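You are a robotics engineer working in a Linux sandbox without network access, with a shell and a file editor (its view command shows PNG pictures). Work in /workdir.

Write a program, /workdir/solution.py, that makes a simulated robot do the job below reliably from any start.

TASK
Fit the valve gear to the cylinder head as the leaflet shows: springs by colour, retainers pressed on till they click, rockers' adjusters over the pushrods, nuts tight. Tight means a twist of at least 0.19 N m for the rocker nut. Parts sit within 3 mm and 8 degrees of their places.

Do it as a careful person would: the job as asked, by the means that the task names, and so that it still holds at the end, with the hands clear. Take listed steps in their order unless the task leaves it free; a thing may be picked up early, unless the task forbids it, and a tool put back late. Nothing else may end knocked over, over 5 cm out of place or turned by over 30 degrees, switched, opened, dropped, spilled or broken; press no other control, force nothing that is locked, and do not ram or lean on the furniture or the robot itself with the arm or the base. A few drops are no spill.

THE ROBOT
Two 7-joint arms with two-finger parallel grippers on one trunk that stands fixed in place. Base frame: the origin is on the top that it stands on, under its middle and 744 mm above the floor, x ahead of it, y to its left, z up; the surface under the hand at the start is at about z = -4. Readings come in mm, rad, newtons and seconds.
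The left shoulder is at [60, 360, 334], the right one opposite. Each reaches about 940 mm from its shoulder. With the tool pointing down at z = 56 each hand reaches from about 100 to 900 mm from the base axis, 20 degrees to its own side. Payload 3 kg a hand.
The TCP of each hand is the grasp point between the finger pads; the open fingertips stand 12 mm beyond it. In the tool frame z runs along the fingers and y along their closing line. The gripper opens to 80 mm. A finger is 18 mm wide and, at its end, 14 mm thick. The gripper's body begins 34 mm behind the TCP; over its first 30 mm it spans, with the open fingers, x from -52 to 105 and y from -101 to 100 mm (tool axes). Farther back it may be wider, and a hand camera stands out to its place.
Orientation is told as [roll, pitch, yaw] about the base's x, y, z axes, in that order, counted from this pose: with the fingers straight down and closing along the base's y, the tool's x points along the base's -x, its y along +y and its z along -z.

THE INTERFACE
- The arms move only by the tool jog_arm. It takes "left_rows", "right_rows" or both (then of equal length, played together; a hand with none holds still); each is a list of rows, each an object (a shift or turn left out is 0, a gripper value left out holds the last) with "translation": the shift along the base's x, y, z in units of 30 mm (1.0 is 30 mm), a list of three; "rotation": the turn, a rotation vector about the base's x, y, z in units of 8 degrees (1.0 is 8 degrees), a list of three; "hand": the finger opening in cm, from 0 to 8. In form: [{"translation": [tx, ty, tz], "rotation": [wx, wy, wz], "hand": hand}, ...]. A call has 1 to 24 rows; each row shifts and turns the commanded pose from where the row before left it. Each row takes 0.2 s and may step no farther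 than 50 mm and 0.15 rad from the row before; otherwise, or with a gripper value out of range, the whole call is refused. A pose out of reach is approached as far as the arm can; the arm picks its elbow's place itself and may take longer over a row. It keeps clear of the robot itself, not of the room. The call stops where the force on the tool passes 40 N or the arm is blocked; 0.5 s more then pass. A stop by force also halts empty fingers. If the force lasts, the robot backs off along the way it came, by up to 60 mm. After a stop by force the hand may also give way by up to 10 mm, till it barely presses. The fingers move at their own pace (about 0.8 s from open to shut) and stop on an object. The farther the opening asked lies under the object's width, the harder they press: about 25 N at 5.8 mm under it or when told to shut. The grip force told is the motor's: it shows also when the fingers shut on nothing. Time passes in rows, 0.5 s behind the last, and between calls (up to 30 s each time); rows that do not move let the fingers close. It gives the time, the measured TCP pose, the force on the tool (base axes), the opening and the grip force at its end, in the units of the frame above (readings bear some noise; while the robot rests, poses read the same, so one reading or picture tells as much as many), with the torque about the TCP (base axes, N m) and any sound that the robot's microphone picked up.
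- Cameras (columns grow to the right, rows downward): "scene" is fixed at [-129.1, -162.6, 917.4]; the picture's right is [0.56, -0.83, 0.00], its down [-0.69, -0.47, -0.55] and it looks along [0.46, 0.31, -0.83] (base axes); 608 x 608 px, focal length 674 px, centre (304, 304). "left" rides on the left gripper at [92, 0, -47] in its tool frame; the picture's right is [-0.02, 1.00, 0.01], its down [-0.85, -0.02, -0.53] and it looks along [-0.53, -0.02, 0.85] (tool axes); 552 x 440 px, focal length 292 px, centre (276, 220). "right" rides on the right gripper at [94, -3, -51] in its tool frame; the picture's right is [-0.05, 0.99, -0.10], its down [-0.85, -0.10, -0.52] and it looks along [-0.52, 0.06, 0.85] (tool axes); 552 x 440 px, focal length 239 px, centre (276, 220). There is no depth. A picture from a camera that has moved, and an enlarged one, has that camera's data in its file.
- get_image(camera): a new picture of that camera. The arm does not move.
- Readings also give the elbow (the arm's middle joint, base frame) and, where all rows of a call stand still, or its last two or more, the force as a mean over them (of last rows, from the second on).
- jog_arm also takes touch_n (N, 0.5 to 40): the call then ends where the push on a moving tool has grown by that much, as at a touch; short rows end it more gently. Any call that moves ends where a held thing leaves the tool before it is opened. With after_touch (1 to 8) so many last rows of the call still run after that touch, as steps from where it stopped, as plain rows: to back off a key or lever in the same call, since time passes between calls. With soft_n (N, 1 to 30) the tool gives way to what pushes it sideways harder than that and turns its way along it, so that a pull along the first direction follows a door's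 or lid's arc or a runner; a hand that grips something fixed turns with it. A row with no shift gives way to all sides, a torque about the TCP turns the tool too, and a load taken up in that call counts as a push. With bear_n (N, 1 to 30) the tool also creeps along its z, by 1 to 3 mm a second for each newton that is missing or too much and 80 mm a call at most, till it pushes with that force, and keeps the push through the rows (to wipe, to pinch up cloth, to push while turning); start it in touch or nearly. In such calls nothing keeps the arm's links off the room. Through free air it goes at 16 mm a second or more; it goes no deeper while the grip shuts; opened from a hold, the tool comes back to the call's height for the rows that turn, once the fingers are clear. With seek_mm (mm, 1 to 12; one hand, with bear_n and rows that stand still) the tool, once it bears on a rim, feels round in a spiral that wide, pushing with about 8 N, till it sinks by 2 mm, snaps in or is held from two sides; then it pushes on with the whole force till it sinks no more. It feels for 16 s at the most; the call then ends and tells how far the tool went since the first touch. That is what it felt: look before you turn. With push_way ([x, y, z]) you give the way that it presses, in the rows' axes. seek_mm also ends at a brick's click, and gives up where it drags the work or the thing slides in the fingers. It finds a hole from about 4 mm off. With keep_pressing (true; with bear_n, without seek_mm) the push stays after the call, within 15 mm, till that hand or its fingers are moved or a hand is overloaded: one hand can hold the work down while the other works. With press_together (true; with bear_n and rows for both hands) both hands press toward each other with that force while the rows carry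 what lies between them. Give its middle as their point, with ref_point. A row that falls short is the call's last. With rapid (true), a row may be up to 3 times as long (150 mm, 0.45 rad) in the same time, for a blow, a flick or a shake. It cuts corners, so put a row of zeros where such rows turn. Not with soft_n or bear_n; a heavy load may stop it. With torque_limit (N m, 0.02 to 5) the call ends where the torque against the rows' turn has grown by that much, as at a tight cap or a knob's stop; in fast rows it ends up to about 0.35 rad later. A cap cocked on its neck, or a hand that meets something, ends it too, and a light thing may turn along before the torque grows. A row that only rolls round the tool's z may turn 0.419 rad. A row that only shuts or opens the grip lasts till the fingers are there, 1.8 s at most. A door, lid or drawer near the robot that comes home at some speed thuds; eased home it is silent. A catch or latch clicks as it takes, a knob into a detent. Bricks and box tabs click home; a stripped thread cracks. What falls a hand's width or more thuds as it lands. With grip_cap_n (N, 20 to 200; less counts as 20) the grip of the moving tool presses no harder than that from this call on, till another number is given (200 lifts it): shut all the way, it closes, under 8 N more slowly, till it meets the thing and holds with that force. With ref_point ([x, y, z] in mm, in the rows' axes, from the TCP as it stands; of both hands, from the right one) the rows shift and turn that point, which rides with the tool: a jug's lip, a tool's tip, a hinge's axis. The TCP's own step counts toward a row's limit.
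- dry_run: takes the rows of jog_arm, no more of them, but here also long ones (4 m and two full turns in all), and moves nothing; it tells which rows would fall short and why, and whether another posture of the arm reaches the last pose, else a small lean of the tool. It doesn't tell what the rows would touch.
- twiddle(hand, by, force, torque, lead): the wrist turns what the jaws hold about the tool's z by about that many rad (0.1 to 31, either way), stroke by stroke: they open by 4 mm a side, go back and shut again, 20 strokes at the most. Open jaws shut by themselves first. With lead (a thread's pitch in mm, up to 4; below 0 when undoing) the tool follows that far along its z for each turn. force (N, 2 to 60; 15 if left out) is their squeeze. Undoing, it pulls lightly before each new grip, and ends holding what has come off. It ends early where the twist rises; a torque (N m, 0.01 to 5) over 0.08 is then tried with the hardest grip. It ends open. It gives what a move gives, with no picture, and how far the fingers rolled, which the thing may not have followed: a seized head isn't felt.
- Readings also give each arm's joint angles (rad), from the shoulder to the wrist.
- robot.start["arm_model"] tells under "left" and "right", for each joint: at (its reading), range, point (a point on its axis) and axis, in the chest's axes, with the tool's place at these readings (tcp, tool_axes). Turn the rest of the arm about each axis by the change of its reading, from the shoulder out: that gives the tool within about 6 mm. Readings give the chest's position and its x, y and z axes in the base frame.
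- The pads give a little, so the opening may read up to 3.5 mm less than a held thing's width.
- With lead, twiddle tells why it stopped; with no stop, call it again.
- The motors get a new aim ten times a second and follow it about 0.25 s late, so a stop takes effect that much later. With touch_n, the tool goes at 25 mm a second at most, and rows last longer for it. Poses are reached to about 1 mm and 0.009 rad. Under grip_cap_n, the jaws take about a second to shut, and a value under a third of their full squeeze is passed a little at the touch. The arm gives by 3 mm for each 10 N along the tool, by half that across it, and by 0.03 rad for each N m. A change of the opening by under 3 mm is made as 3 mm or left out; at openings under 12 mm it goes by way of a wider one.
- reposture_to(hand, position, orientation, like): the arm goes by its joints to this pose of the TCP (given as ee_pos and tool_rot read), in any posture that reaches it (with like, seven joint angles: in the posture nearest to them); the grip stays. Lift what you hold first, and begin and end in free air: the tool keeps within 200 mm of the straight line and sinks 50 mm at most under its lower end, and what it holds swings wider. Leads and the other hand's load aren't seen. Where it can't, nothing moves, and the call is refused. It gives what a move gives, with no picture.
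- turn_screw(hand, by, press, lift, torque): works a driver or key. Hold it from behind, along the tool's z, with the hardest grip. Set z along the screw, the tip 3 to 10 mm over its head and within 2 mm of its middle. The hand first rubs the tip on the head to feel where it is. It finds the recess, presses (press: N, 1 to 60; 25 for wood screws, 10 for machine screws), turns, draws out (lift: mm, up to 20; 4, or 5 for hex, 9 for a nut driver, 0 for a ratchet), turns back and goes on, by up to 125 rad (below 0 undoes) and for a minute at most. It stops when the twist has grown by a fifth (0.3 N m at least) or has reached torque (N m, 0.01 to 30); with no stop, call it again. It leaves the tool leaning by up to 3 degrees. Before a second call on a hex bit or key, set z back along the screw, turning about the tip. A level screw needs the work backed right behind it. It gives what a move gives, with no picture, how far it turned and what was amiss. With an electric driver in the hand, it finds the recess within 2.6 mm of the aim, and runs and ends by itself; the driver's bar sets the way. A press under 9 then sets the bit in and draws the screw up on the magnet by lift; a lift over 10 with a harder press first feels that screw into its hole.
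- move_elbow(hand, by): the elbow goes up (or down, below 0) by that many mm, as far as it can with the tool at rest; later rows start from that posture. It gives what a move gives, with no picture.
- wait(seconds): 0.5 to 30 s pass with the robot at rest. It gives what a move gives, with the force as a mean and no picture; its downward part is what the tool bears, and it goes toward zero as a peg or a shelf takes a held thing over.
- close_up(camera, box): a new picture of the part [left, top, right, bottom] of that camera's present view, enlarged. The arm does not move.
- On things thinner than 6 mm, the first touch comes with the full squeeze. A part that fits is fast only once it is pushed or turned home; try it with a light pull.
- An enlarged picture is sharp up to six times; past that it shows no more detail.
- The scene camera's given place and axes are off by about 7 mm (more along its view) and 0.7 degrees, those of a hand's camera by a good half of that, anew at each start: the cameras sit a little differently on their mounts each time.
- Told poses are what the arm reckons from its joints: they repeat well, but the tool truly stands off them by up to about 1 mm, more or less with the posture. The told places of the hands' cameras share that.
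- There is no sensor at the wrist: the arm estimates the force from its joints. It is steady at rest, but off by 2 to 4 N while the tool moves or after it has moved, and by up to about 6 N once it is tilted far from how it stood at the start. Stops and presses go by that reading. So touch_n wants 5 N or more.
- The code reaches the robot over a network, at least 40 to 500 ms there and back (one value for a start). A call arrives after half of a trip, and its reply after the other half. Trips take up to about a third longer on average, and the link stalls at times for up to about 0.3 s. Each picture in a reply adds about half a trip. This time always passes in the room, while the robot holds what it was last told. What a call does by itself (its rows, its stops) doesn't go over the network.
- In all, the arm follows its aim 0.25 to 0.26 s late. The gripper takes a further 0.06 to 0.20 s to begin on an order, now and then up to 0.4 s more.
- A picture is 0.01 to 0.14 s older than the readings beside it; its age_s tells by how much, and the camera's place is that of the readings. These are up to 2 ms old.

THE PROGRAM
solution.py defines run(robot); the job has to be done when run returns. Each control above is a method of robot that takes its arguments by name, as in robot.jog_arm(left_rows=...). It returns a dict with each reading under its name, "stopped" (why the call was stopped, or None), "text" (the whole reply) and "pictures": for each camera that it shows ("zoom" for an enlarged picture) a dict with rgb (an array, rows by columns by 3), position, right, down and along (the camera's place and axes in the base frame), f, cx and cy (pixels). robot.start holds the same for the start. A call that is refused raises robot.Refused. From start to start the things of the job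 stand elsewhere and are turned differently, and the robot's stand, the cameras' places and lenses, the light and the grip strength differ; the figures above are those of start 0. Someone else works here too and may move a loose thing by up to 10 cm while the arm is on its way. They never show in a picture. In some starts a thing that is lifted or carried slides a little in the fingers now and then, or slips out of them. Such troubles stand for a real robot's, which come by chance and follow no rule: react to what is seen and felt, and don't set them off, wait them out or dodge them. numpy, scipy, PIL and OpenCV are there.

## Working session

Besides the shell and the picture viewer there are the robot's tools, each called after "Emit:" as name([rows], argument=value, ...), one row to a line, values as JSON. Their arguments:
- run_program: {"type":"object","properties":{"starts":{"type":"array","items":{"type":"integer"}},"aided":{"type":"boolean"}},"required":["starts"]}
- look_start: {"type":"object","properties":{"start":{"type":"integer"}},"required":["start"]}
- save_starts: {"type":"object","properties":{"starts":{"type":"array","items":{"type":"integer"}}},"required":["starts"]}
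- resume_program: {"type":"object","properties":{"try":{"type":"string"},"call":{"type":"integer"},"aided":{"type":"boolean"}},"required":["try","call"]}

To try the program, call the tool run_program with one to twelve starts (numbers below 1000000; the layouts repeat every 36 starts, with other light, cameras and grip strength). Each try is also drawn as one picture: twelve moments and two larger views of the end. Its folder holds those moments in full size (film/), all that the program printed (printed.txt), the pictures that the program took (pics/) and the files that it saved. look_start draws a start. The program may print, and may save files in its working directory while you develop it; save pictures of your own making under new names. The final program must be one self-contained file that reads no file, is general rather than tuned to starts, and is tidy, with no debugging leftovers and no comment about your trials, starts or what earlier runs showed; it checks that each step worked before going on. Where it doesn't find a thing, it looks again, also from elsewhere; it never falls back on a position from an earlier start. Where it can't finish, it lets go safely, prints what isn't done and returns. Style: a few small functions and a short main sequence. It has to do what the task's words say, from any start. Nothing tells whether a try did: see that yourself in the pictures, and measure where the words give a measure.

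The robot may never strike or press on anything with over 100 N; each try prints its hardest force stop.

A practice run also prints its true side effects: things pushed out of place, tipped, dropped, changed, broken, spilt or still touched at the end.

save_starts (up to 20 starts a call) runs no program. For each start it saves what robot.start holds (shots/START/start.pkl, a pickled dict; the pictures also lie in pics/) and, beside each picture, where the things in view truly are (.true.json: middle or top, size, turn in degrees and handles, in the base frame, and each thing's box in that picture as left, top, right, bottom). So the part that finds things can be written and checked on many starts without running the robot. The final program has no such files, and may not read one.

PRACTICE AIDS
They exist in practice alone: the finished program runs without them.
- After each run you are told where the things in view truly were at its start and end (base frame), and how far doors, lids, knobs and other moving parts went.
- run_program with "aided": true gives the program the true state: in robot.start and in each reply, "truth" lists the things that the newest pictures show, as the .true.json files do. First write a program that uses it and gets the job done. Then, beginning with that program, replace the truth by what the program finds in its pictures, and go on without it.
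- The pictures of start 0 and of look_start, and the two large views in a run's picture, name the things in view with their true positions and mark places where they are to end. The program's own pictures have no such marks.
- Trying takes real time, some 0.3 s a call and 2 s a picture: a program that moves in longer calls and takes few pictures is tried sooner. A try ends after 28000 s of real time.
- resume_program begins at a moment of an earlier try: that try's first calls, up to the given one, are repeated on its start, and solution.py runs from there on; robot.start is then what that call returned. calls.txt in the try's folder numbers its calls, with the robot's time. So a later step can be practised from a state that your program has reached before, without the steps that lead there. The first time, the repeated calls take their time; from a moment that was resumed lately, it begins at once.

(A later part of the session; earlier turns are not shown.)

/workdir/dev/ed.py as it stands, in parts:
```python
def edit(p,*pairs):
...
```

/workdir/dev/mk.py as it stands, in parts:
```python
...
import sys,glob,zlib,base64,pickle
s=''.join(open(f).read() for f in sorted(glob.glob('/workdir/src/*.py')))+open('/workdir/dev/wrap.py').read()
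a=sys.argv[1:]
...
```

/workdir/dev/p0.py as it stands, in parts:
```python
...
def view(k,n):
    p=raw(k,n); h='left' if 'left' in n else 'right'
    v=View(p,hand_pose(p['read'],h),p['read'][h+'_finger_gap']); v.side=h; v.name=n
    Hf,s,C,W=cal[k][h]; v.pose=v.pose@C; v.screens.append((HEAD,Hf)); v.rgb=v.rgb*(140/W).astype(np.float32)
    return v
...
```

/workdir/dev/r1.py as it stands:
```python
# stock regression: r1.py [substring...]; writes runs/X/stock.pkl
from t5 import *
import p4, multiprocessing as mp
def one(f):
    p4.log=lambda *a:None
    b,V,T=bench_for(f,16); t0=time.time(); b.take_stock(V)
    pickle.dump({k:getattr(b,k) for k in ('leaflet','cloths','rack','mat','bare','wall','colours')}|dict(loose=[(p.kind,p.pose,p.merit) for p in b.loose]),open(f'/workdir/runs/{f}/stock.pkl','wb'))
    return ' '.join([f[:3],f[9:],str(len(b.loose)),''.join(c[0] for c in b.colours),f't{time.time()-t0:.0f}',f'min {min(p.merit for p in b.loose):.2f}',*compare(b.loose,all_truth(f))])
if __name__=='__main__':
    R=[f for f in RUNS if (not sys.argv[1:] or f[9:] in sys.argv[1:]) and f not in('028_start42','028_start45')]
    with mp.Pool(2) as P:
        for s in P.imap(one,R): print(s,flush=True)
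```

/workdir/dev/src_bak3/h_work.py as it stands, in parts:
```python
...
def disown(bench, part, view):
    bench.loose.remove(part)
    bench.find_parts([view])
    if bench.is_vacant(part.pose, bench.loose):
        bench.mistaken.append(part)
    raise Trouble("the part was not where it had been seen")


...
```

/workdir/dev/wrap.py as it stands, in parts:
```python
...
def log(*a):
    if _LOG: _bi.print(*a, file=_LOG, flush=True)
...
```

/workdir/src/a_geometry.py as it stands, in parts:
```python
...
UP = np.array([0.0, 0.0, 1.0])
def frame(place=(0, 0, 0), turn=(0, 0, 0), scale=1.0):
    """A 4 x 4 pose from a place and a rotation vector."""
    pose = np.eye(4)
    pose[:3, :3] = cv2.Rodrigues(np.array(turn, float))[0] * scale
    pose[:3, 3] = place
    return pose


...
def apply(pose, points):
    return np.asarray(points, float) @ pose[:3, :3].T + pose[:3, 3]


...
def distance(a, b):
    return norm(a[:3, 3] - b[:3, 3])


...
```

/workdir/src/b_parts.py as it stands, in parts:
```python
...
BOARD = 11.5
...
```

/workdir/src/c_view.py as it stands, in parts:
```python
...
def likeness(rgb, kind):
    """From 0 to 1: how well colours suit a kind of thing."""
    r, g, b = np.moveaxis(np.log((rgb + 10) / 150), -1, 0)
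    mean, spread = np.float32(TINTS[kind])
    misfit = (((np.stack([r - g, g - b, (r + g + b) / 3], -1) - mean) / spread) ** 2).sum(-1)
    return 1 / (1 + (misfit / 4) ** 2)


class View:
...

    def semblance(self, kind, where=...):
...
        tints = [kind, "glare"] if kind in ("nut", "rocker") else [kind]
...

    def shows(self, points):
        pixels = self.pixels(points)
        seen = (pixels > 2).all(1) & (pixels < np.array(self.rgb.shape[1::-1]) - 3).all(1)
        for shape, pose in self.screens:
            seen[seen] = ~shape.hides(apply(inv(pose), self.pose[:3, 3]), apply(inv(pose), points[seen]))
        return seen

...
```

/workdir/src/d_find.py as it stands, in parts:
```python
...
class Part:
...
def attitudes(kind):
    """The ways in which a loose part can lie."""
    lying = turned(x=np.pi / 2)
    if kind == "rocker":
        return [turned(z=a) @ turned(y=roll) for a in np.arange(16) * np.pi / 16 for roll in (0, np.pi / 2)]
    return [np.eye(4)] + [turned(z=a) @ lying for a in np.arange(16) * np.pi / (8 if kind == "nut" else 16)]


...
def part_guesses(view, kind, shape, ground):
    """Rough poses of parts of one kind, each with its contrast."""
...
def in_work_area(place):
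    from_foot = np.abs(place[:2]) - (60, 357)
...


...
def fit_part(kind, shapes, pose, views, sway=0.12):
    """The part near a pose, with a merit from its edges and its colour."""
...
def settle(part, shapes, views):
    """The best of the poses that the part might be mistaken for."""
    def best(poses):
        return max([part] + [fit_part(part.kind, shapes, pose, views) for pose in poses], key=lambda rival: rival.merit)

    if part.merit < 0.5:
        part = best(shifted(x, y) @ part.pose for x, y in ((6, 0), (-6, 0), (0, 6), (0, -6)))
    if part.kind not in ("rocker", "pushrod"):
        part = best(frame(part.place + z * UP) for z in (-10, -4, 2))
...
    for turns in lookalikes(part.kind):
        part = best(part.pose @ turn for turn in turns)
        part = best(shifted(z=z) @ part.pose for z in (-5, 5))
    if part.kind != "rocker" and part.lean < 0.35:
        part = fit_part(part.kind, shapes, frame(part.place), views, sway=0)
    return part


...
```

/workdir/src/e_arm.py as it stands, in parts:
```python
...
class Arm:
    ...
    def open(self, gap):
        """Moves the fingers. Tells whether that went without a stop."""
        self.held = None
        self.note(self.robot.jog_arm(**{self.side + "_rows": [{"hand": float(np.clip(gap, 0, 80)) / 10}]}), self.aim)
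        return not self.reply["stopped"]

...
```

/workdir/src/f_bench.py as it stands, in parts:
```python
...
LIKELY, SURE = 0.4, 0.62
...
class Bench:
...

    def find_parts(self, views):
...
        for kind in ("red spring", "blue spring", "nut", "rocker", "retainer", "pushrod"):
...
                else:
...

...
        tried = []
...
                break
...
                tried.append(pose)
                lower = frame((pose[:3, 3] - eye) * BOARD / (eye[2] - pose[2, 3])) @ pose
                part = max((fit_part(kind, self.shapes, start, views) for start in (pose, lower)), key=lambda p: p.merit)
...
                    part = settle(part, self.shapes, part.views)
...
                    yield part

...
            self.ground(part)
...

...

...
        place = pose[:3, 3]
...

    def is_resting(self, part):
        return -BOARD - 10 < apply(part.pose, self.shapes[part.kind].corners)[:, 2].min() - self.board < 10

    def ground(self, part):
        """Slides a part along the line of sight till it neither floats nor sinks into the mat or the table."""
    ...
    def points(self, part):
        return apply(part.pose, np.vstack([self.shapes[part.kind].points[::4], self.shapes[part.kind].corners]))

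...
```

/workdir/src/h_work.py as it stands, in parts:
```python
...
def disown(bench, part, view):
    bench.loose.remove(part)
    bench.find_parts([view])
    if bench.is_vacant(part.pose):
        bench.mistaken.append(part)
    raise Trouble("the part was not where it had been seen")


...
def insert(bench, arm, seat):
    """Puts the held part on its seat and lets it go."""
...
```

```bash
cd /workdir; export OMP_NUM_THREADS=1 OPENBLAS_NUM_THREADS=1; grep -c 'def admit' src/f_bench.py; cat > /tmp/e.py <<'E'
import sys; sys.path.insert(0,'/workdir/dev')
from ed import edit
edit('c_view.py',
 (('    def semblance(','    def shows('),'''    def semblance(self, kind, where=...):
        """How well pixels suit a kind of part. Metal may glare, and wood may have the colour of brass."""
        tints = [kind, "glare"] if kind in ("nut", "rocker") else [kind]
        like = np.max([likeness(self.rgb[where], tint) for tint in tints], 0)
        return like * self.stands_out[where] if kind == "nut" else like

'''))
edit('d_find.py',
 ('''    return 30 < place[0] < 700 and abs(place[1]) < 740 and norm(from_foot) > 110 and abs(from_foot).max() > 95''',
  '''    on_robot = norm(from_foot) < 110 or abs(from_foot).max() < 95 or norm(place[:2]) < 85
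    return 30 < place[0] < 700 and abs(place[1]) < 740 and not on_robot'''),
 ('''        part = best(frame(part.place + z * UP) for z in (-10, -4, 2))
''','''        part = best(frame(part.place + z * UP) for z in (-10, -4, 2))
        part = best(frame(part.place) @ attitude for attitude in attitudes(part.kind)[1::2] if part.merit < 0.5)
'''))
edit('f_bench.py',
 (('    def find_parts(','    def is_resting('),'''    def find_parts(self, views):
        """Adds the missing parts to the loose ones: first those that are sure, then the best of the doubtful ones."""
        doubtful = []
        for kind in ("red spring", "blue spring", "nut", "rocker", "retainer", "pushrod"):
            for part in self.candidates(kind, views):
                if part.merit > SURE:
                    self.admit(part)
                else:
                    doubtful.append(part)
        for part in sorted(doubtful, key=lambda part: -part.merit):
            self.admit(part)

    def candidates(self, kind, views):
        """Likely parts of one kind, for as long as any are missing."""
        guesses = [(*guess, view.pose[:3, 3]) for view in views if self.is_missing(kind)
                   for guess in part_guesses(view, kind, self.shapes[kind], self.board)]
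        tried = []
        for cover, pose, eye in sorted(guesses, key=lambda guess: -guess[0]):
            if not self.is_missing(kind) or len(tried) > 120:
                break
            if self.is_vacant(pose) and sum(distance(pose, other) < 12 for other in tried) < 3:
                tried.append(pose)
                lower = frame((pose[:3, 3] - eye) * BOARD / (eye[2] - pose[2, 3])) @ pose
                part = max((fit_part(kind, self.shapes, start, views) for start in (pose, lower)), key=lambda p: p.merit)
                if part.merit > (0.2 if cover > 0.5 else 0.27):
                    part = settle(part, self.shapes, part.views)
                if part.merit > LIKELY and self.is_resting(part):
                    yield part

    def admit(self, part):
        if self.is_missing(part.kind) and self.is_vacant(part.pose):
            self.ground(part)
            self.loose.append(part)
            log('found', part.kind, part.place, round(part.merit, 2))  # dev

    def is_missing(self, kind):
        return sum(known.kind == kind for known in self.fitted + self.loose) < (2 if "spring" in kind else 4)

    def is_vacant(self, pose):
        place = pose[:3, 3]
        taken = [norm(self.points(part) - place, axis=1).min() < 11 for part in self.loose + self.mistaken]
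        in_head = (abs(apply(inv(self.head), place)[:2] / self.scale - (0, 3)) < (126, 65)).all()
        return in_work_area(place) and not (any(taken) or in_head or (norm(self.leaflet[:, :2] - place[:2], axis=1) < 8).any())

'''))
edit('h_work.py',('bench.is_vacant(part.pose, bench.loose)','bench.is_vacant(part.pose)'))
E
python3 /tmp/e.py; python3 dev/mk.py; python3 dev/r1.py 36 50 64 68 27 60 65 52 46 47;  python3 dev/g1.py 10 16 | sed 's/  */ /g; s/\. / /g; s/held [^c]*c/c/'
```

```text
0
LINT name nut_yaw
LINT global tighten nut_yaw
025 36 20 rbbr t38 min 0.59
027 27 20 rbbr t37 min 0.48
028 46 20 rbbr t54 min 0.55 EXTRA nut [ 228. -306.   10.] 1.56 0.62
028 47 20 rbbr t36 min 0.59
028 50 20 rbbr t39 min 0.58 EXTRA retainer [206. 248.  10.] 0.79 0.78 EXTRA nut [ 148. -236.   12.] 1.60 0.62
028 52 20 rbbr t41 min 0.50
029 60 20 rbbr t37 min 0.60
030 64 20 rbbr t37 min 0.60
030 65 20 rbbr t53 min 0.47
030 68 20 rbbr t49 min 0.43 EXTRA retainer [ 158. -273.   10.] 1.20 0.43
028_start46 L10 rests 7 swaps 13 t147
 retainer 3 TROUBLE [4.49 3.96] [array([173., 390., 11., 0.]), array([177., 300., 13., 0.])] t1.8
 retainer 4 TROUBLE [4.24 3.94] [array([173., 390., 11., 0.]), array([177., 300., 13., 0.])] t1.8
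 rocker 4 r [150 -4 9.] lean 1.53 tilt 0.23 q3 0.0 gap 39 gc 6.6 c 53.9 REST [ 388 -210 22.] 0.98 c 37.4 t5.6
 nut 4 r [ 228 -306 10.] lean 1.56 tilt 0.70 q3 0.0 gap 43 gc 9.8 c 59.2 REST [ 388 -210 21.] 1.56 c 38.2 t9.7
028_start52 L16 rests 4 swaps 6 t92
```

```bash
cd /workdir; export OMP_NUM_THREADS=1 OPENBLAS_NUM_THREADS=1; cat dev/g2.py; python3 dev/g2.py 10,retainer,2,177,300 2>&1 | tail -12 | cut -c1-200; python3 - <<'E'
import pickle
print([(p[1][:3,3].round(),round(p[2],2)) for p in pickle.load(open('/workdir/runs/030_start68/stock.pkl','rb'))['loose'] if p[0]=='retainer'])
E
python3 dev/g3.py 32,220,430 10,270,330
```

```text
# g2.py layout step station [x y] : why no way
from g1 import *
def clouds(b,target):
    d=dict(FEET=p4.FEET,leaflet=b.leaflet,rack=b.rack,wall=b.wall,head=apply(b.head,b.body.points))
    d.update({f'{p.kind}{p.place[:2].round()}':b.points(p) for p in b.loose if p is not target})
    if target and b.points(target)[:,2].min()<b.board-5: d['mat']=b.mat-1.5*UP
    return d
def why(b,arm,goal,gap,target):
    lane,hover,near=route(b,arm,goal); C=clouds(b,target)
    poses=[goal]+[blend(near,hover,s) for s in (.2,.45,.7,1)]+[blend(hover,lane,.5),lane]
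    r=min([(hand_distances(p,gap,c).min(initial=30),k,i) for k,c in C.items() for i,p in enumerate(poses) if len(c)]+[(clearance(b,goal,gap,np.zeros((0,3))),'floor',0)])
    path,swings=[lane,hover,near,goal],np.array([0,.7,-.7,1.4,-1.4]); steps,misses=[arm.postures(path[0],swings)],[]
    for pose in paced(path,40):
        q,m=arm.chain.reach(steps[-1],pose); steps.append(q); misses.append(m)
    Q=np.vstack(steps); other=[o for o in b.arms if o is not arm][0]; B=arm.chain.balls(Q)
    S=np.array([300*np.minimum(Q-arm.chain.low,arm.chain.high-Q).min(1),norm(B[:,:3,None]-B[:,None,7:],axis=3).min((1,2))-127,norm(B[:,3:,None]-other.chain.balls(other.at_rest)[0],axis=3).min((1,2))-148,OB.query(B[:,3:9],distance_upper_bound=120)[0].min(1)-58,B[...,2].min(1)-b.board-60]).reshape(5,-1,5).min(1)
    S=np.vstack([S,np.where(np.max(misses,0)<1,99,-99)]); k=S.min(0).argmax()
    return min(r[0]-1,(S.min(0)[k]-3)/3),f'{arm.side} z {goal[:3,2]} y {goal[:3,1]} gap {gap:.0f} room {r[0]:.1f} {r[1]} at {r[2]} | swing {swings[k]} {"joint self other obst floor miss".split()[S[:,k].argmin()]} {S[:,k].min():.0f}'
np.set_printoptions(precision=2,suppress=True,linewidth=200)
R={int(f[9:])%36:f for f in RUNS}
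for spec in sys.argv[1:]:
    L,step,st,*xy=spec.split(','); b=stocked(R[int(L)]); st=int(st)-1
    done=list(itertools.takewhile(lambda s:s!=(step,st),itertools.product(STEPS,range(4))))
    mk=lambda s,n:Seat(b.colours[n] if s=='spring' else s,n)
    b.record([mk(*d) for d in done]); seat=mk(step,st)
    T=min(b.loose,key=lambda p:norm(p.place[:2]-np.float64(xy))) if xy else None
    b.loose=[p for p in b.loose if p is T or (p.kind.split()[-1] not in [d[0] for d in done] and p.kind!=seat.kind)]; OB=b.obstacles(T)
    print('==',spec,R[int(L)],'head',b.head[:3,3],round(yaw_of(b.head),2),'s',round(b.scale,2),'board',round(b.board),T and T.place,'seat',b.seated(seat).place,[round(a.radius(b.seated(seat).pose)) for a in b.arms])
    if T: O=[(a,h,g) for c,a,h,g,_ in pick_options(b,seat,[T]) if c<np.inf and g-_.width<7]
    else: O=[(a,h,32) for arm in b.arms for c,a,h in fitting_hands(b,arm,seat,Part(seat.kind,shifted(z=-12-HOLD[seat.kind]))) if c<np.inf]
    print(len(O),'options',*[s for _,s in sorted((why(b,*o,T) for o in O),key=lambda w:-w[0])[:5]],sep='\n  ')
== 10,retainer,2,177,300 028_start46 head [262.7   85.15  56.08] -1.54 s 1.04 board 8 [177.41 300.33  12.52] seat [228.42 111.21  96.29] [300, 500]
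519
  options
  left z [ 0.62 -0.36  0.7 ] y [0.5  0.87 0.  ] gap 32 room 0.9 head at 0 | swing -1.4 self 25
  left z [ 0.62 -0.36  0.7 ] y [0.5  0.87 0.  ] gap 32 room 0.2 head at 0 | swing -1.4 self 26
  left z [0.56 0.   0.83] y [0. 1. 0.] gap 32 room 0.0 FEET at 0 | swing 1.4 joint 10
  left z [0.56 0.   0.83] y [0. 1. 0.] gap 32 room 0.0 FEET at 0 | swing 1.4 joint 9
  left z [0.64 0.   0.76] y [0. 1. 0.] gap 32 room 0.0 FEET at 0 | swing 1.4 obst 13
[(array([266., 287.,  14.]), np.float64(0.64)), (array([204., 388.,  13.]), np.float64(0.63)), (array([209., 552.,   3.]), np.float64(0.78)), (array([ 158., -273.,   10.]), np.float64(0.43))]
```

View /workdir/view/t.png

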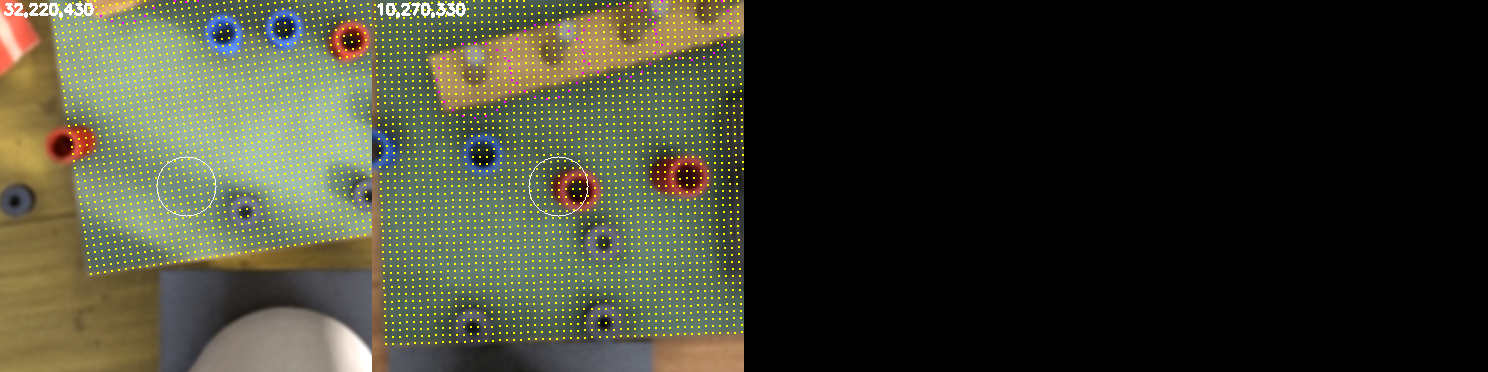

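```bash
cd /workdir && wc -l src/* && cat src/f_bench.py src/g_plan.py
```

```text
  129 src/a_geometry.py
   70 src/b_parts.py
  136 src/c_view.py
  192 src/d_find.py
  224 src/e_arm.py
  264 src/f_bench.py
  281 src/g_plan.py
  413 src/h_work.py
 1709 total
# ---------------------------------------------------------------- the bench

LIKELY, SURE = 0.4, 0.62
# The nearest that the wall behind the bench can be, in the axes of the mat.
WALL = [(700 - 0.05 * abs(y), y, z) for y in range(-780, 790, 30) for z in range(0, 500, 30)]
# The room that the arms leave round their feet and round the camera's post between them.
FEET = np.vstack([lathe(60, y, (np.interp(z, (72, 100), (100, 80)), z), sides=60) for y in (-354, 354) for z in range(0, 280, 9)]
                 + [lathe(0, 0, (60, z)) for z in range(0, 150, 14)]
                 + [lathe(-0.16 * z, -0.2 * z, (43, 130 + z), sides=12) for z in range(0, 600, 25)])


class Seat:
    """A part's place on the head."""

    def __init__(self, kind, station):
        self.kind, self.step, self.station = kind, kind.split()[-1], station
        y, z, self.entry, self.slack = STEPS[self.step]
        self.place = np.array([STATIONS[station], y, z])
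        self.yaw, self.snug, self.costs, self.rests = None, False, {}, []

    def __str__(self):
        return f"{self.kind} {self.station + 1}"


class Bench:
    """What is known of the head, the loose parts and the things that stand round them."""

    def __init__(self, robot):
        self.arms = [Arm(robot, "left"), Arm(robot, "right")]
        self.active, self.scale, self.head = None, 1.0, np.eye(4)
        self.body, self.shapes = Shape(head_solids(), 4), {}
        self.fitted, self.loose, self.mistaken, self.colours = [], [], [], []
        self.counted, self.shifts = 0, itertools.cycle((0, 50, -40))
        self.leaflet = self.cloths = self.rack = self.mat = self.bare = self.wall = np.zeros((0, 3))

    @property
    def board(self):
        return self.head[2, 3] - DECK * self.scale

    @property
    def lane(self):
        """The height at which a hand and its load pass over everything."""
        return self.head[2, 3] + 122 * self.scale + 28

    @property
    def lacks_part(self):
        return len(self.loose + self.fitted) < self.counted

    def use(self, arm):
        for other in self.arms:
            if other is not arm:
                other.park()
        self.active = arm
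        arm.relax()

    def corrected(self, arm, view):
        return view.but(pose=view.pose @ arm.mount, rgb=view.rgb * arm.gain, screens=view.screens + [(self.body, self.head)])

    def look(self, arm):
        return self.corrected(arm, arm.picture())

    def sweep(self, arm, shift):
        """Pictures from straight above the arm's half of the bench. The wrist keeps off a wall that may run askew."""
        self.use(arm)
        arm.open(0)
        views = []
        for n, y in enumerate(np.add((530, 380, 230, 80), shift)):
            for x in (335, min(455, 500 - 0.27 * y))[::(-1) ** n]:
                arm.travel(frame((x, arm.sign * y, 260 + shift / 2), (0, 0.55, 0)))
                views.append(arm.picture())
        return views

    def circle(self, arm, place):
        """Pictures of one place from all round."""
        self.use(arm)
        arm.open(80)
        above = arm.pushed_out(frame((*place[:2], 195)), 330)
        views = []
        for wrist in (2.25, 0.75, -0.75, -2.25):
            arm.travel(above @ turned(z=arm.easy_yaw(place) + arm.sign * wrist))
            views.append(arm.picture())
        return views

    def find_head(self, views):
        """The head's likeliest pose, with its size, and the view that shows it."""
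        bare = Shape(head_solids(), 4)
        found = [(*fit(bare, guess, [view], [5, 5, 0, 0, 0, 0.05], [6, 4, 3, 2]), view)
                 for view in views for guess in head_guesses(view)]
        pose, support, view = max(found, key=lambda f: f[1], default=(None, 0, None))
        log('find_head', support)  # dev
        if support < 0.5:
            raise Trouble("the cylinder head was not found")
        return pose, view

    def calibrate(self, arm, views, guess, eye):
        """Finds how the arm's camera sits and what it takes for grey. Gives the head's pose, with its size."""
        close = self.circle(arm, guess[:3, 3])
        pads = Shape([box(-9, 9, a * s, b * s, -9.8, 5.5) for s in (-1, 1) for a, b in ((40, 49), (49, 54))], 1)
        tries = []
        for start in (shifted(z=z) for z in (-7, 0, 7)):
            moved = [view.but(pose=view.pose @ start, screens=[]) for view in close]
            rough = start @ calibrate(pads, [view.hand for view in close], moved, [3, 3, 4] + [0] * 8, np.geomspace(20, 3, 8))[1]
            moved = [view.but(pose=view.pose @ rough) for view in views + close]
            for grow in (0.96, 1, 1.04):
                poses = [eye @ frame(scale=grow) @ inv(eye) @ guess] * len(moved)
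                support, mount, pose = calibrate(self.body, poses, moved, [2, 2, 3] + [0.007] * 3 + [5, 5, 8, 0.02, 0.03],
                                                 [16, 16, 12, 12, 8, 6, 4, 3, 2, 2, 2])
                tries.append((support, rough @ mount, pose))
        support, arm.mount, pose = max(tries, key=lambda t: t[0])
        log('calibrate', arm.side, np.array([t[0] for t in tries]), arm.mount[:3, 3], pose[:3, 3], norm(pose[:3, 0]))  # dev
        if support < 0.48:
            raise Trouble("the cylinder head could not be measured")
        deck = apply(pose, [(x, y, 0.5) for x in range(-104, 105, 13) for y in range(-40, 53, 13)])
        moved = [view.but(pose=view.pose @ arm.mount, screens=view.screens + [(self.body, pose)]) for view in views + close]
        greys = [view.colours(view.pixels(deck))[view.shows(deck)] for view in moved]
        arm.gain = np.float32(138 / np.mean([np.median(grey, 0) for grey in greys if len(grey) > 20], 0))
        return pose

    def measure(self):
        """Finds the head, calibrates both cameras on it and takes stock of the bench."""
        shift = next(self.shifts)
        views = {arm: self.sweep(arm, shift) for arm in self.arms}
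        guess, view = self.find_head(sum(views.values(), []))
        poses = [self.calibrate(arm, views[arm], guess, view.pose) for arm in self.arms[::-1]]
        self.scale = np.mean([norm(pose[:3, 0]) for pose in poses])
        self.head = frame(poses[-1][:3, 3], yaw_of(poses[-1]) * UP)
        self.shapes = part_shapes(self.scale)
        self.record([])
        self.take_stock([self.corrected(arm, view) for arm in self.arms for view in views[arm]])

    def survey(self):
        """Looks over the whole bench again, from other places than the last time."""
        arms, shift = sorted(self.arms, key=lambda arm: arm is not self.active), next(self.shifts)
        views = [(arm, view) for arm in arms for view in self.sweep(arm, shift)]
        near = sorted((self.corrected(*pair) for pair in views), key=lambda view: distance(view.pose, self.head))[:4]
        if not self.track_head(*near):
            guess = self.find_head(near)[0]
            self.head = frame((*guess[:2, 3], self.head[2, 3]), yaw_of(guess) * UP)
            self.track_head(*near)
        self.take_stock([self.corrected(*pair) for pair in views])

    def take_stock(self, views):
        self.find_mat(views)
        table = self.board - BOARD
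        self.leaflet = bulk(views, "paper", table, 290)
        self.cloths = np.vstack([bulk(views, kind, table, 115) for kind in ("red cloth", "blue cloth")])
        self.loose = []
        self.find_parts(views)
        self.counted = len(self.loose + self.fitted)
        racked = [part for part in self.loose if part.kind == "pushrod" and part.place[2] > self.board + 36 * self.scale]
        self.rack = np.vstack([self.rack] + [drum(*rod.place[:2], 26, self.board, self.board + 21 * self.scale) for rod in racked])
        if not self.fitted:
            self.colours = [max(("red spring", "blue spring"), key=lambda kind: colour_share(kind, label, views))
                            for label in (self.on_head(box(x - 8.5, x + 8.5, -54, -49, 0.5, 0.6)) for x in STATIONS)]
        log('stock', self.colours, *[f'\n   {p.kind} {p.place} lean {p.lean:.2f} merit {p.merit:.2f}' for p in self.loose])  # dev

    def find_mat(self, views):
        """Notes points all over the mat, those of them that lie bare, and the wall that runs along it."""
        grid = np.array(list(itertools.product(range(100, 600, 6), range(-630, 630, 6), [self.board])))
        green = sum((likeness(view.colours(view.pixels(grid)), "mat") > 0.4) & view.shows(grid) for view in views)
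        if (green > 1).sum() < 1000:
            raise Trouble("the mat was not found")
        self.bare = grid[green > 1]
        middle, size, angle = cv2.minAreaRect(np.float32(self.bare[:, :2]))
        sides = [np.linspace(-length / 2, length / 2, int(length / 5) + 2) for length in size]
        self.mat = apply(frame((*middle, self.board), np.radians(angle) * UP), list(itertools.product(*sides, [0])))
        self.wall = apply(turned(z=np.radians((angle + 45) % 90 - 45)), WALL)

    def find_parts(self, views):
        """Adds the missing parts to the loose ones: first those that are sure, then the best of the doubtful ones."""
        doubtful = []
        for kind in ("red spring", "blue spring", "nut", "rocker", "retainer", "pushrod"):
            for part in self.candidates(kind, views):
                if part.merit > SURE:
                    self.admit(part)
                else:
                    doubtful.append(part)
        for part in sorted(doubtful, key=lambda part: -part.merit):
            self.admit(part)

    def candidates(self, kind, views):
        """Likely parts of one kind, for as long as any are missing."""
        guesses = [(*guess, view.pose[:3, 3]) for view in views if self.is_missing(kind)
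                   for guess in part_guesses(view, kind, self.shapes[kind], self.board)]
        tried = []
        for cover, pose, eye in sorted(guesses, key=lambda guess: -guess[0]):
            if not self.is_missing(kind) or len(tried) > 120:
                break
            if self.is_vacant(pose) and sum(distance(pose, other) < 12 for other in tried) < 3:
                tried.append(pose)
                lower = frame((pose[:3, 3] - eye) * BOARD / (eye[2] - pose[2, 3])) @ pose
                part = max((fit_part(kind, self.shapes, start, views) for start in (pose, lower)), key=lambda p: p.merit)
                if part.merit > (0.2 if cover > 0.5 else 0.27):
                    part = settle(part, self.shapes, part.views)
                if part.merit > LIKELY and self.is_resting(part):
                    yield part

    def admit(self, part):
        if self.is_missing(part.kind) and self.is_vacant(part.pose):
            self.ground(part)
            self.loose.append(part)
            log('found', part.kind, part.place, round(part.merit, 2))  # dev

    def is_missing(self, kind):
        return sum(known.kind == kind for known in self.fitted + self.loose) < (2 if "spring" in kind else 4)

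    def is_vacant(self, pose):
        place = pose[:3, 3]
        taken = [norm(self.points(part) - place, axis=1).min() < 11 for part in self.loose + self.mistaken]
        in_head = (abs(apply(inv(self.head), place)[:2] / self.scale - (0, 3)) < (126, 65)).all()
        return in_work_area(place) and not (any(taken) or in_head or (norm(self.leaflet[:, :2] - place[:2], axis=1) < 8).any())

    def is_resting(self, part):
        return -BOARD - 10 < apply(part.pose, self.shapes[part.kind].corners)[:, 2].min() - self.board < 10

    def ground(self, part):
        """Slides a part along the line of sight till it neither floats nor sinks into the mat or the table."""
        from_mat = norm(self.mat[:, :2] - part.place[:2], axis=1)
        reach = np.ptp(self.points(part)[:, :2], axis=0).max() / 2 + 8
        high = self.board - BOARD * (from_mat.min() > reach) + 7 * (part.kind == "pushrod")
        low = self.board - BOARD * (norm(self.mat[from_mat < reach + from_mat.min()].mean(0)[:2] - part.place[:2]) > 2)
        bottom, ray = self.points(part)[:, 2].min(), part.views[0].pose[:3, 3] - part.place
        part.pose = frame((np.clip(bottom, low - 1, high + 1) - bottom) * ray / ray[2]) @ part.pose

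    def points(self, part):
        return apply(part.pose, np.vstack([self.shapes[part.kind].points[::4], self.shapes[part.kind].corners]))

    def obstacles(self, target=None):
        """A tree of points on all that an arm must keep clear of, when it goes for the target."""
        clouds = [FEET, self.leaflet, self.rack, self.wall, apply(self.head, self.body.points)]
        clouds += [self.points(part) for part in self.loose if part is not target]
        if target and self.points(target)[:, 2].min() < self.board - 5:
            clouds.append(self.mat[norm(self.mat - target.place, axis=1) < 180] - 1.5 * UP)
        points = np.vstack(clouds)
        return cKDTree(points[np.unique((points / 3).round(), axis=0, return_index=True)[1]])

    def floor_under(self, hand):
        return self.board - BOARD * (hand[2, 3] < self.board + 11)

    def on_head(self, points):
        return apply(self.head, self.scale * np.asarray(points))

    def seated(self, seat):
        return Part(seat.kind, self.head @ frame(self.scale * seat.place))

    def is_home(self, seat, pose):
        miss = pose[:3, 3] - self.seated(seat).place
        return norm(miss[:2]) < 2.8 and miss[2] < seat.slack * self.scale and Part(seat.kind, pose).lean < 0.2

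    def record(self, fitted):
        self.fitted = fitted
        solids = head_solids() + [solid + seat.place for seat in fitted for solid in SOLIDS[seat.kind]]
        self.body = Shape([self.scale * solid for solid in solids], 3)

    def track_head(self, *views):
        """Updates the head's pose. Tells whether it is still about there."""
        views = [view.but(screens=[screen for screen in view.screens if screen[0] is not self.body]) for view in views]
        pose, support = fit(self.body, self.head, views, [2, 2, 1, 0, 0, 0.01], [8, 6, 4, 3, 2, 2])
        log('head', pose[:3, 3], round(yaw_of(pose), 4), round(support, 2))  # dev
        if support > 0.35:
            self.head = pose
        return support > 0.35


# ---------------------------------------------------------------- planning

PITCHES = (-0.3, -0.15, 0, 0.15, 0.3, 0.45, 0.6, 0.7, 0.8, 0.87, 0.95)
REGRIP = 10


class Grip:
    """A hand's pose at a part, and the part in the hand's frame as the shut fingers will hold it."""

    def __init__(self, bench, part, hand, cost):
        def breadth(pose, reach):
            x, y, z = apply(pose, points[abs(points[:, 1]) < 13 * bench.scale]).T
            return 2 * abs(y[(abs(x) < reach) & (z > -12)]).max(initial=0)

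        points = bench.shapes[part.kind].points
        self.part, self.hand, self.cost = part, hand, cost + 1.5 * np.arccos(min(hand[2, 2], 1))
        self.held = Part(part.kind, inv(hand) @ frame(part.place) @ squared(part, hand[:3, 1]))
        if part.kind not in ("rocker", "nut") and self.held.pose[2, 2] < 0:
            self.held.pose = self.held.pose @ turned(y=np.pi)
        self.width, self.span = breadth(inv(hand) @ part.pose, 13.5), breadth(self.held.pose, 9)


def cheapest(options, surcharge):
    """The best of the (cost, ...) options, or an endless cost alone. The surcharge is reckoned only where it matters."""
    heap = [(cost, n, False, option) for n, (cost, *option) in enumerate(options)]
    heapq.heapify(heap)
    while heap and heap[0][0] < np.inf:
        cost, n, complete, option = heapq.heappop(heap)
        if complete:
            return cost, *option
        heapq.heappush(heap, (cost + surcharge(*option), n, True, option))
    return np.inf,


def chosen(plan):
    log('ranked', round(plan[0], 1))  # dev
    if plan[0] == np.inf:
        raise Trouble("no free way was found")
    return plan[1:]


def level_hand(closing):
    """The most upright hand that closes along this line."""
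    pose, x = np.eye(4), unit(np.cross(closing, UP))
    pose[:3, :3] = np.c_[x, closing, np.cross(x, closing)]
    return pose


def squared(part, closing):
    """The part's attitude once pads that close along this line have turned it to face them."""
    pose = frame(-part.place) @ part.pose
    if part.kind != "rocker":
        pose = pose @ turned(z=np.arctan2(-closing @ pose[:3, 0], closing @ pose[:3, 1]))
    face = max((sign * axis for axis in pose[:3, :3].T for sign in (1, -1)), key=closing.dot)
    return frame(turn=np.cross(face, closing) / np.sinc(np.arccos(min(face @ closing, 1)) / np.pi)) @ pose


def off_floor(hand, floor):
    return shifted(z=max(floor + 1.7 - apply(hand, box(-9, 9, -28, 28, -12, 0))[:, 2].min(), 0)) @ hand


def closing_lines(part):
    """The lines along which the fingers can close across a part, with their costs. A skew one turns the part."""
    axis = part.pose[:3, 1 if part.kind == "rocker" else 2]
    if abs(axis[2]) > 0.98:
        return [(turned(z=angle)[:3, 1], 0) for angle in np.arange(24) * np.pi / 12]
    return [(apply(turned(z=angle + skew), unit(np.cross(axis, UP))), 25 * abs(skew)) for angle in (0, np.pi) for skew in (0, 0.35, -0.35)]


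def side_grips(bench, part):
    """Grips across the part's axis, deep ones and shallow ones."""
    floor, top = bench.points(part)[:, 2].min(), apply(part.pose, bench.shapes[part.kind].solids[0])[:, 2].max()
    for closing, cost in closing_lines(part):
        level, axis = level_hand(closing), squared(part, closing)[:3, 2]
        x, _, z = axis @ level[:3, :3]
        for pitch in {*PITCHES, np.clip(np.arctan(x / (z + 1e-9)), PITCHES[0], PITCHES[-1]).round(2)}:
            hand = level @ turned(y=pitch)
            pad = axis @ hand[:3, :3] * (1, 0, 1) * (HOLD[part.kind] * bench.scale + 6)
            if part.kind not in ("rocker", "nut") and pad[2] < 0:
                pad = -pad
            hand = off_floor(frame(part.place) @ hand @ frame(pad + 6 * UP), floor)
            yield Grip(bench, part, hand, cost)
            yield Grip(bench, part, off_floor(hand, top - 6.7), cost + 6 + 6 * abs(pitch))


def shoulder_grips(bench, part):
    """Grips along a rocker, on the strips of its boss that the arms leave free."""
    own = apply(part.pose, bench.shapes["rocker"].points)
    face = apply(part.pose, bench.scale * np.mgrid[-9.75:10:0.5, 0:1, -8.5:9].reshape(3, -1).T)
    for sign, pitch, aside in itertools.product((1, -1), PITCHES, np.arange(-17.5, 18, 0.7)):
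        hand = frame(part.place) @ level_hand(sign * part.pose[:3, 1]) @ turned(y=pitch) @ shifted(x=aside)
        x, y, z = apply(inv(hand), own).T
        depth = z[(abs(x) < 9.2) & (abs(y) > 13 * bench.scale)].max(initial=-6)
        hand = off_floor(hand @ shifted(z=10.8 + depth), own[:, 2].min())
        x, _, z = apply(inv(hand), face).T
        overlap = np.mean((abs(x) < 9) & (z > -11.3))
        if overlap > 0.06:
            yield Grip(bench, part, hand, 0.8 / overlap)


def grips(bench, part):
    return [*side_grips(bench, part), *(shoulder_grips(bench, part) if part.kind == "rocker" else ())]


def is_ready(held):
    """Whether a part lies in the hand the way it can be fitted."""
    return held.lean < 0.2 and (held.kind != "rocker" or abs(held.pose[1, 0]) > 0.9)


def resting_pitch(held):
    """The pitch of the hand that brings the held part nearest to upright."""
    return np.clip(np.arctan2(-held.pose[0, 2], held.pose[2, 2]), *((-0.7, 1.28) if held.kind == "pushrod" else (-0.4, 0.95)))


def release(bench, held, pitch):
    """The cost of letting a part go at this pitch, and the hand's pose from the spot. A quarter turn left costs two grips."""
    part = Part(held.kind, turned(y=pitch) @ held.pose)
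    hand = shifted(-part.place[0], 0, -apply(part.pose, bench.shapes[held.kind].corners)[:, 2].min()) @ turned(y=pitch)
    fall, on_end = distance(hand, off_floor(hand, -1)), abs(part.pose[2, 1]) * (held.kind == "rocker")
    turns = np.ceil((part.lean - RIGHTING[held.kind]) / (np.pi / 2))
    return 5 * part.lean + 2 * REGRIP * turns + 30 * on_end + 0.5 * fall ** 2, off_floor(hand, -1)


def route(bench, arm, goal, rise=30):
    """The poses by which a hand comes to a goal: in the lane, high above the goal and just above it."""
    hover = arm.pushed_out(shifted(z=bench.lane - goal[2, 3]) @ goal, 305)
    lane = arm.pushed_out(frame((min(hover[0, 3], 380), hover[1, 3], bench.lane), yaw_of(goal) * UP))
    return [lane, hover, shifted(z=min(rise, bench.lane - goal[2, 3])) @ goal]


def gripper_boxes(gap):
    """The low and high corners of boxes round the gripper's half at +y: finger, body, plug, camera and wrist."""
    g = gap / 2
    return np.array([[(-9, g, -12), (9, g + 14, 35)], [(-10, g + 4, 6), (10, g + 20, 35)],
                     [(-11, g + 4, 15), (11, g + 26, 35)], [(-21, -101, 34), (21, 101, 110)],
                     [(21, -17, 43), (52, 17, 110)], [(-108, -22, 33), (-21, 22, 110)], [(-55, -55, 110), (55, 55, 290)]])


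def hand_distances(hand, gap, points):
    local = apply(inv(hand), points)
    local[:, 1] = abs(local[:, 1])
    local = local[(abs(local - (-30, 0, 130)) < (115, 130, 175)).all(1)]
    return np.min([norm(local - np.clip(local, low, high), axis=1) for low, high in gripper_boxes(gap)], axis=0)


def clearance(bench, hand, gap, points):
    """How far the hand stays from the points, and all of it but the fingers from the table."""
    lowest = apply(hand, np.vstack([box(*corners.T.ravel()) for corners in gripper_boxes(gap)[3:]]))[:, 2].min()
    return min(hand_distances(hand, gap, points).min(initial=30), lowest - bench.floor_under(hand))


def best_posture(bench, arm, goal, obstacles):
    """The cost of the arm's way from the lane to the goal, and the posture in which it best sets out."""
    path, swings = route(bench, arm, goal) + [goal], np.array([0, 0.7, -0.7, 1.4, -1.4])
    steps, misses = [arm.postures(path[0], swings)], []
    for pose in paced(path, 40):
        postures, miss = arm.chain.reach(steps[-1], pose)
        steps, misses = steps + [postures], misses + [miss]
    postures, other = np.vstack(steps), next(other for other in bench.arms if other is not arm)
    balls = arm.chain.balls(postures)
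    spare = np.min([300 * np.minimum(postures - arm.chain.low, arm.chain.high - postures).min(1),
                    norm(balls[:, :3, None] - balls[:, None, 7:], axis=3).min((1, 2)) - 127,
                    norm(balls[:, 3:, None] - other.chain.balls(other.at_rest)[0], axis=3).min((1, 2)) - 148,
                    obstacles.query(balls[:, 3:9], distance_upper_bound=120)[0].min(1) - 58,
                    balls[..., 2].min(1) - bench.board - 60], 0).reshape(-1, len(swings)).min(0)
    costs = np.where((spare > 3) & (np.max(misses, 0) < 1), 25 / abs(spare) + 1.5 * abs(swings), np.inf)
    return costs.min(), steps[0][costs.argmin()]


def crowding(bench, arm, goal, gap, obstacles):
    """A cost that grows as the arm, on its way to the goal, comes near other things or the ends of its joints."""
    room = clearance(bench, goal, gap, obstacles.data)
    if room > 1:
        lane, hover, near = route(bench, arm, goal)
        passed = [blend(near, hover, share) for share in (0.2, 0.45, 0.7, 1)] + [blend(hover, lane, 0.5), lane]
        room = min(room, *(clearance(bench, pose, gap, obstacles.data) for pose in passed))
    if room <= 1:
        return np.inf
    return 15 / room + np.sqrt((hand_distances(goal, gap, bench.cloths) < 3).sum()) + best_posture(bench, arm, goal, obstacles)[0]


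def free_stroke(bench, arm, hand):
    """How far the hand can turn clockwise from this pose."""
    def is_free(angle):
        return hand_distances(hand @ turned(z=-angle), 36, bench.leaflet).min(initial=30) > 8

    return max(itertools.takewhile(is_free, np.arange(0, arm.wrist(hand) + 2.4, 0.2)), default=0)


def fitting_hands(bench, arm, seat, held):
    """The (cost, arm, pose) options for a hand that has the held part in its seat."""
    for angle in [0] if seat.step == "rocker" else np.arange(24) * np.pi / 12:
        hand = bench.seated(seat).pose @ turned(z=angle) @ inv(held.pose)
        if seat.step == "nut":
            cost = 12 / (free_stroke(bench, arm, hand) + 0.01)
        else:
            cost = 1 + hand[:3, 0] @ bench.head[:3, :3] @ seat.place / 100 + hand[:3, 0] @ bench.head[:3, 1] * seat.place[1] / 60
        yield max(cost, 0) + arm.strain(hand), arm, hand


def plan_drop(bench, options, gap):
    """The best of the (cost, arm, pose) options for a hand that brings a part."""
    obstacles = bench.obstacles()
    return cheapest(options, lambda arm, hand: crowding(bench, arm, hand, gap + 8, obstacles))


def rate_seat(bench, seat):
    """Notes how hard it is for each arm to fit the part, for each way round that it can hold a rocker."""
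    for arm, angle in itertools.product(bench.arms, (np.pi / 2, -np.pi / 2) if seat.step == "rocker" else [0]):
        held = Part(seat.kind, frame(-(HOLD[seat.kind] * bench.scale + 12) * UP, -angle * UP))
        options = fitting_hands(bench, arm, seat, held) if arm.radius(bench.seated(seat).pose) > 308 else []
        seat.costs[arm, angle] = plan_drop(bench, options, np.ptp(bench.shapes[seat.kind].corners[:, 0]))[0]


def fitting_cost(arm, seat, held):
    angle = -np.copysign(np.pi / 2, held.pose[1, 0]) * (seat.step == "rocker")
    return seat.costs.get((arm, angle), np.inf) + 25 * held.lean if is_ready(held) else np.inf


def handover_cost(seat):
    return REGRIP + min(seat.costs.values(), default=0)


def pick_options(bench, seat, parts):
    for part in parts:
        for grip in grips(bench, part):
            pitches = resting_pitch(grip.held), np.arcsin(-grip.hand[2, 0])
            indirect = handover_cost(seat) + min(release(bench, grip.held, pitch)[0] for pitch in pitches)
            for arm in bench.arms:
                cost = grip.cost + arm.strain(grip.hand) + (arm is not bench.active) + 10 * max(SURE - part.merit, 0)
                cost += min(fitting_cost(arm, seat, grip.held), indirect)
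                yield from ((cost + 9 / margin, arm, grip.hand, grip.width + margin, grip) for margin in (6, 12))


def plan_pick(bench, seat, parts):
    """The cost, the arm, its pose, the opening and the grip with which to take one of the parts for this seat."""
    obstacles = {part: bench.obstacles(part) for part in parts if part.kind == seat.kind}
    return cheapest(pick_options(bench, seat, obstacles),
                    lambda arm, hand, gap, grip: crowding(bench, arm, hand, gap, obstacles[grip.part]))


def hemmed_in(bench, seats):
    """The loose parts that will be much harder to take once these seats are filled, each with a seat of its kind."""
    later = copy.copy(bench)
    later.record(bench.fitted + seats)
    for part in bench.loose:
        seat = Seat(part.kind, 0)
        if seat.step != seats[0].step and distance(part.pose, bench.head) < 240:
            cost = plan_pick(later, seat, [part])[0]
            if cost > REGRIP + 8 and cost > plan_pick(bench, seat, [part])[0] + 8:
                yield seat, part


def free_spots(bench, seat):
    """Roomy places on the mat, with their costs."""
    spots = bench.bare[cKDTree(bench.bare).query_ball_point(bench.bare, 25, return_length=True) > 53]
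    spots = spots[np.unique((spots / 25).round(), axis=0, return_index=True)[1]]
    room = cKDTree(np.vstack([bench.obstacles().data, bench.cloths])[:, :2]).query(spots[:, :2])[0]
    room -= norm(bench.shapes[seat.kind].corners[:, :2], axis=1).max()
    return [(120 / free + 3 * sum(norm(spot - used) < 50 for used in seat.rests), spot) for free, spot in zip(room, spots) if free > 5]


def onward_cost(bench, seat, spot, yaw):
    """How hard it is to bring a part that stands at this spot to its seat."""
    def strain(arm, angle):
        return arm.strain(frame(spot + 20 * UP, (yaw + angle if angle else arm.easy_yaw(spot)) * UP))

    return min((cost + 3 * strain(*way) + 2 * (way[0] is not bench.active) for way, cost in seat.costs.items()), default=0)


def resting_hands(bench, arm, seat):
    """The (cost, arm, pose) options for a hand that stands the held part on the mat."""
    yaw = np.arctan2(-arm.held.pose[0, 1], arm.held.pose[1, 1])
    stands = [(cost + onward_cost(bench, seat, spot, yaw + angle) + arm.strain(frame(spot, angle * UP)), frame(spot, angle * UP))
              for cost, spot in free_spots(bench, seat) for angle in np.arange(12) * np.pi / 6]
    for pitch in {*PITCHES, resting_pitch(arm.held)}:
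        risk, hand = release(bench, arm.held, pitch)
        for cost, stand in heapq.nsmallest(250, stands, key=lambda option: option[0]):
            yield cost + risk + arm.strain(stand @ hand), arm, stand @ hand
```

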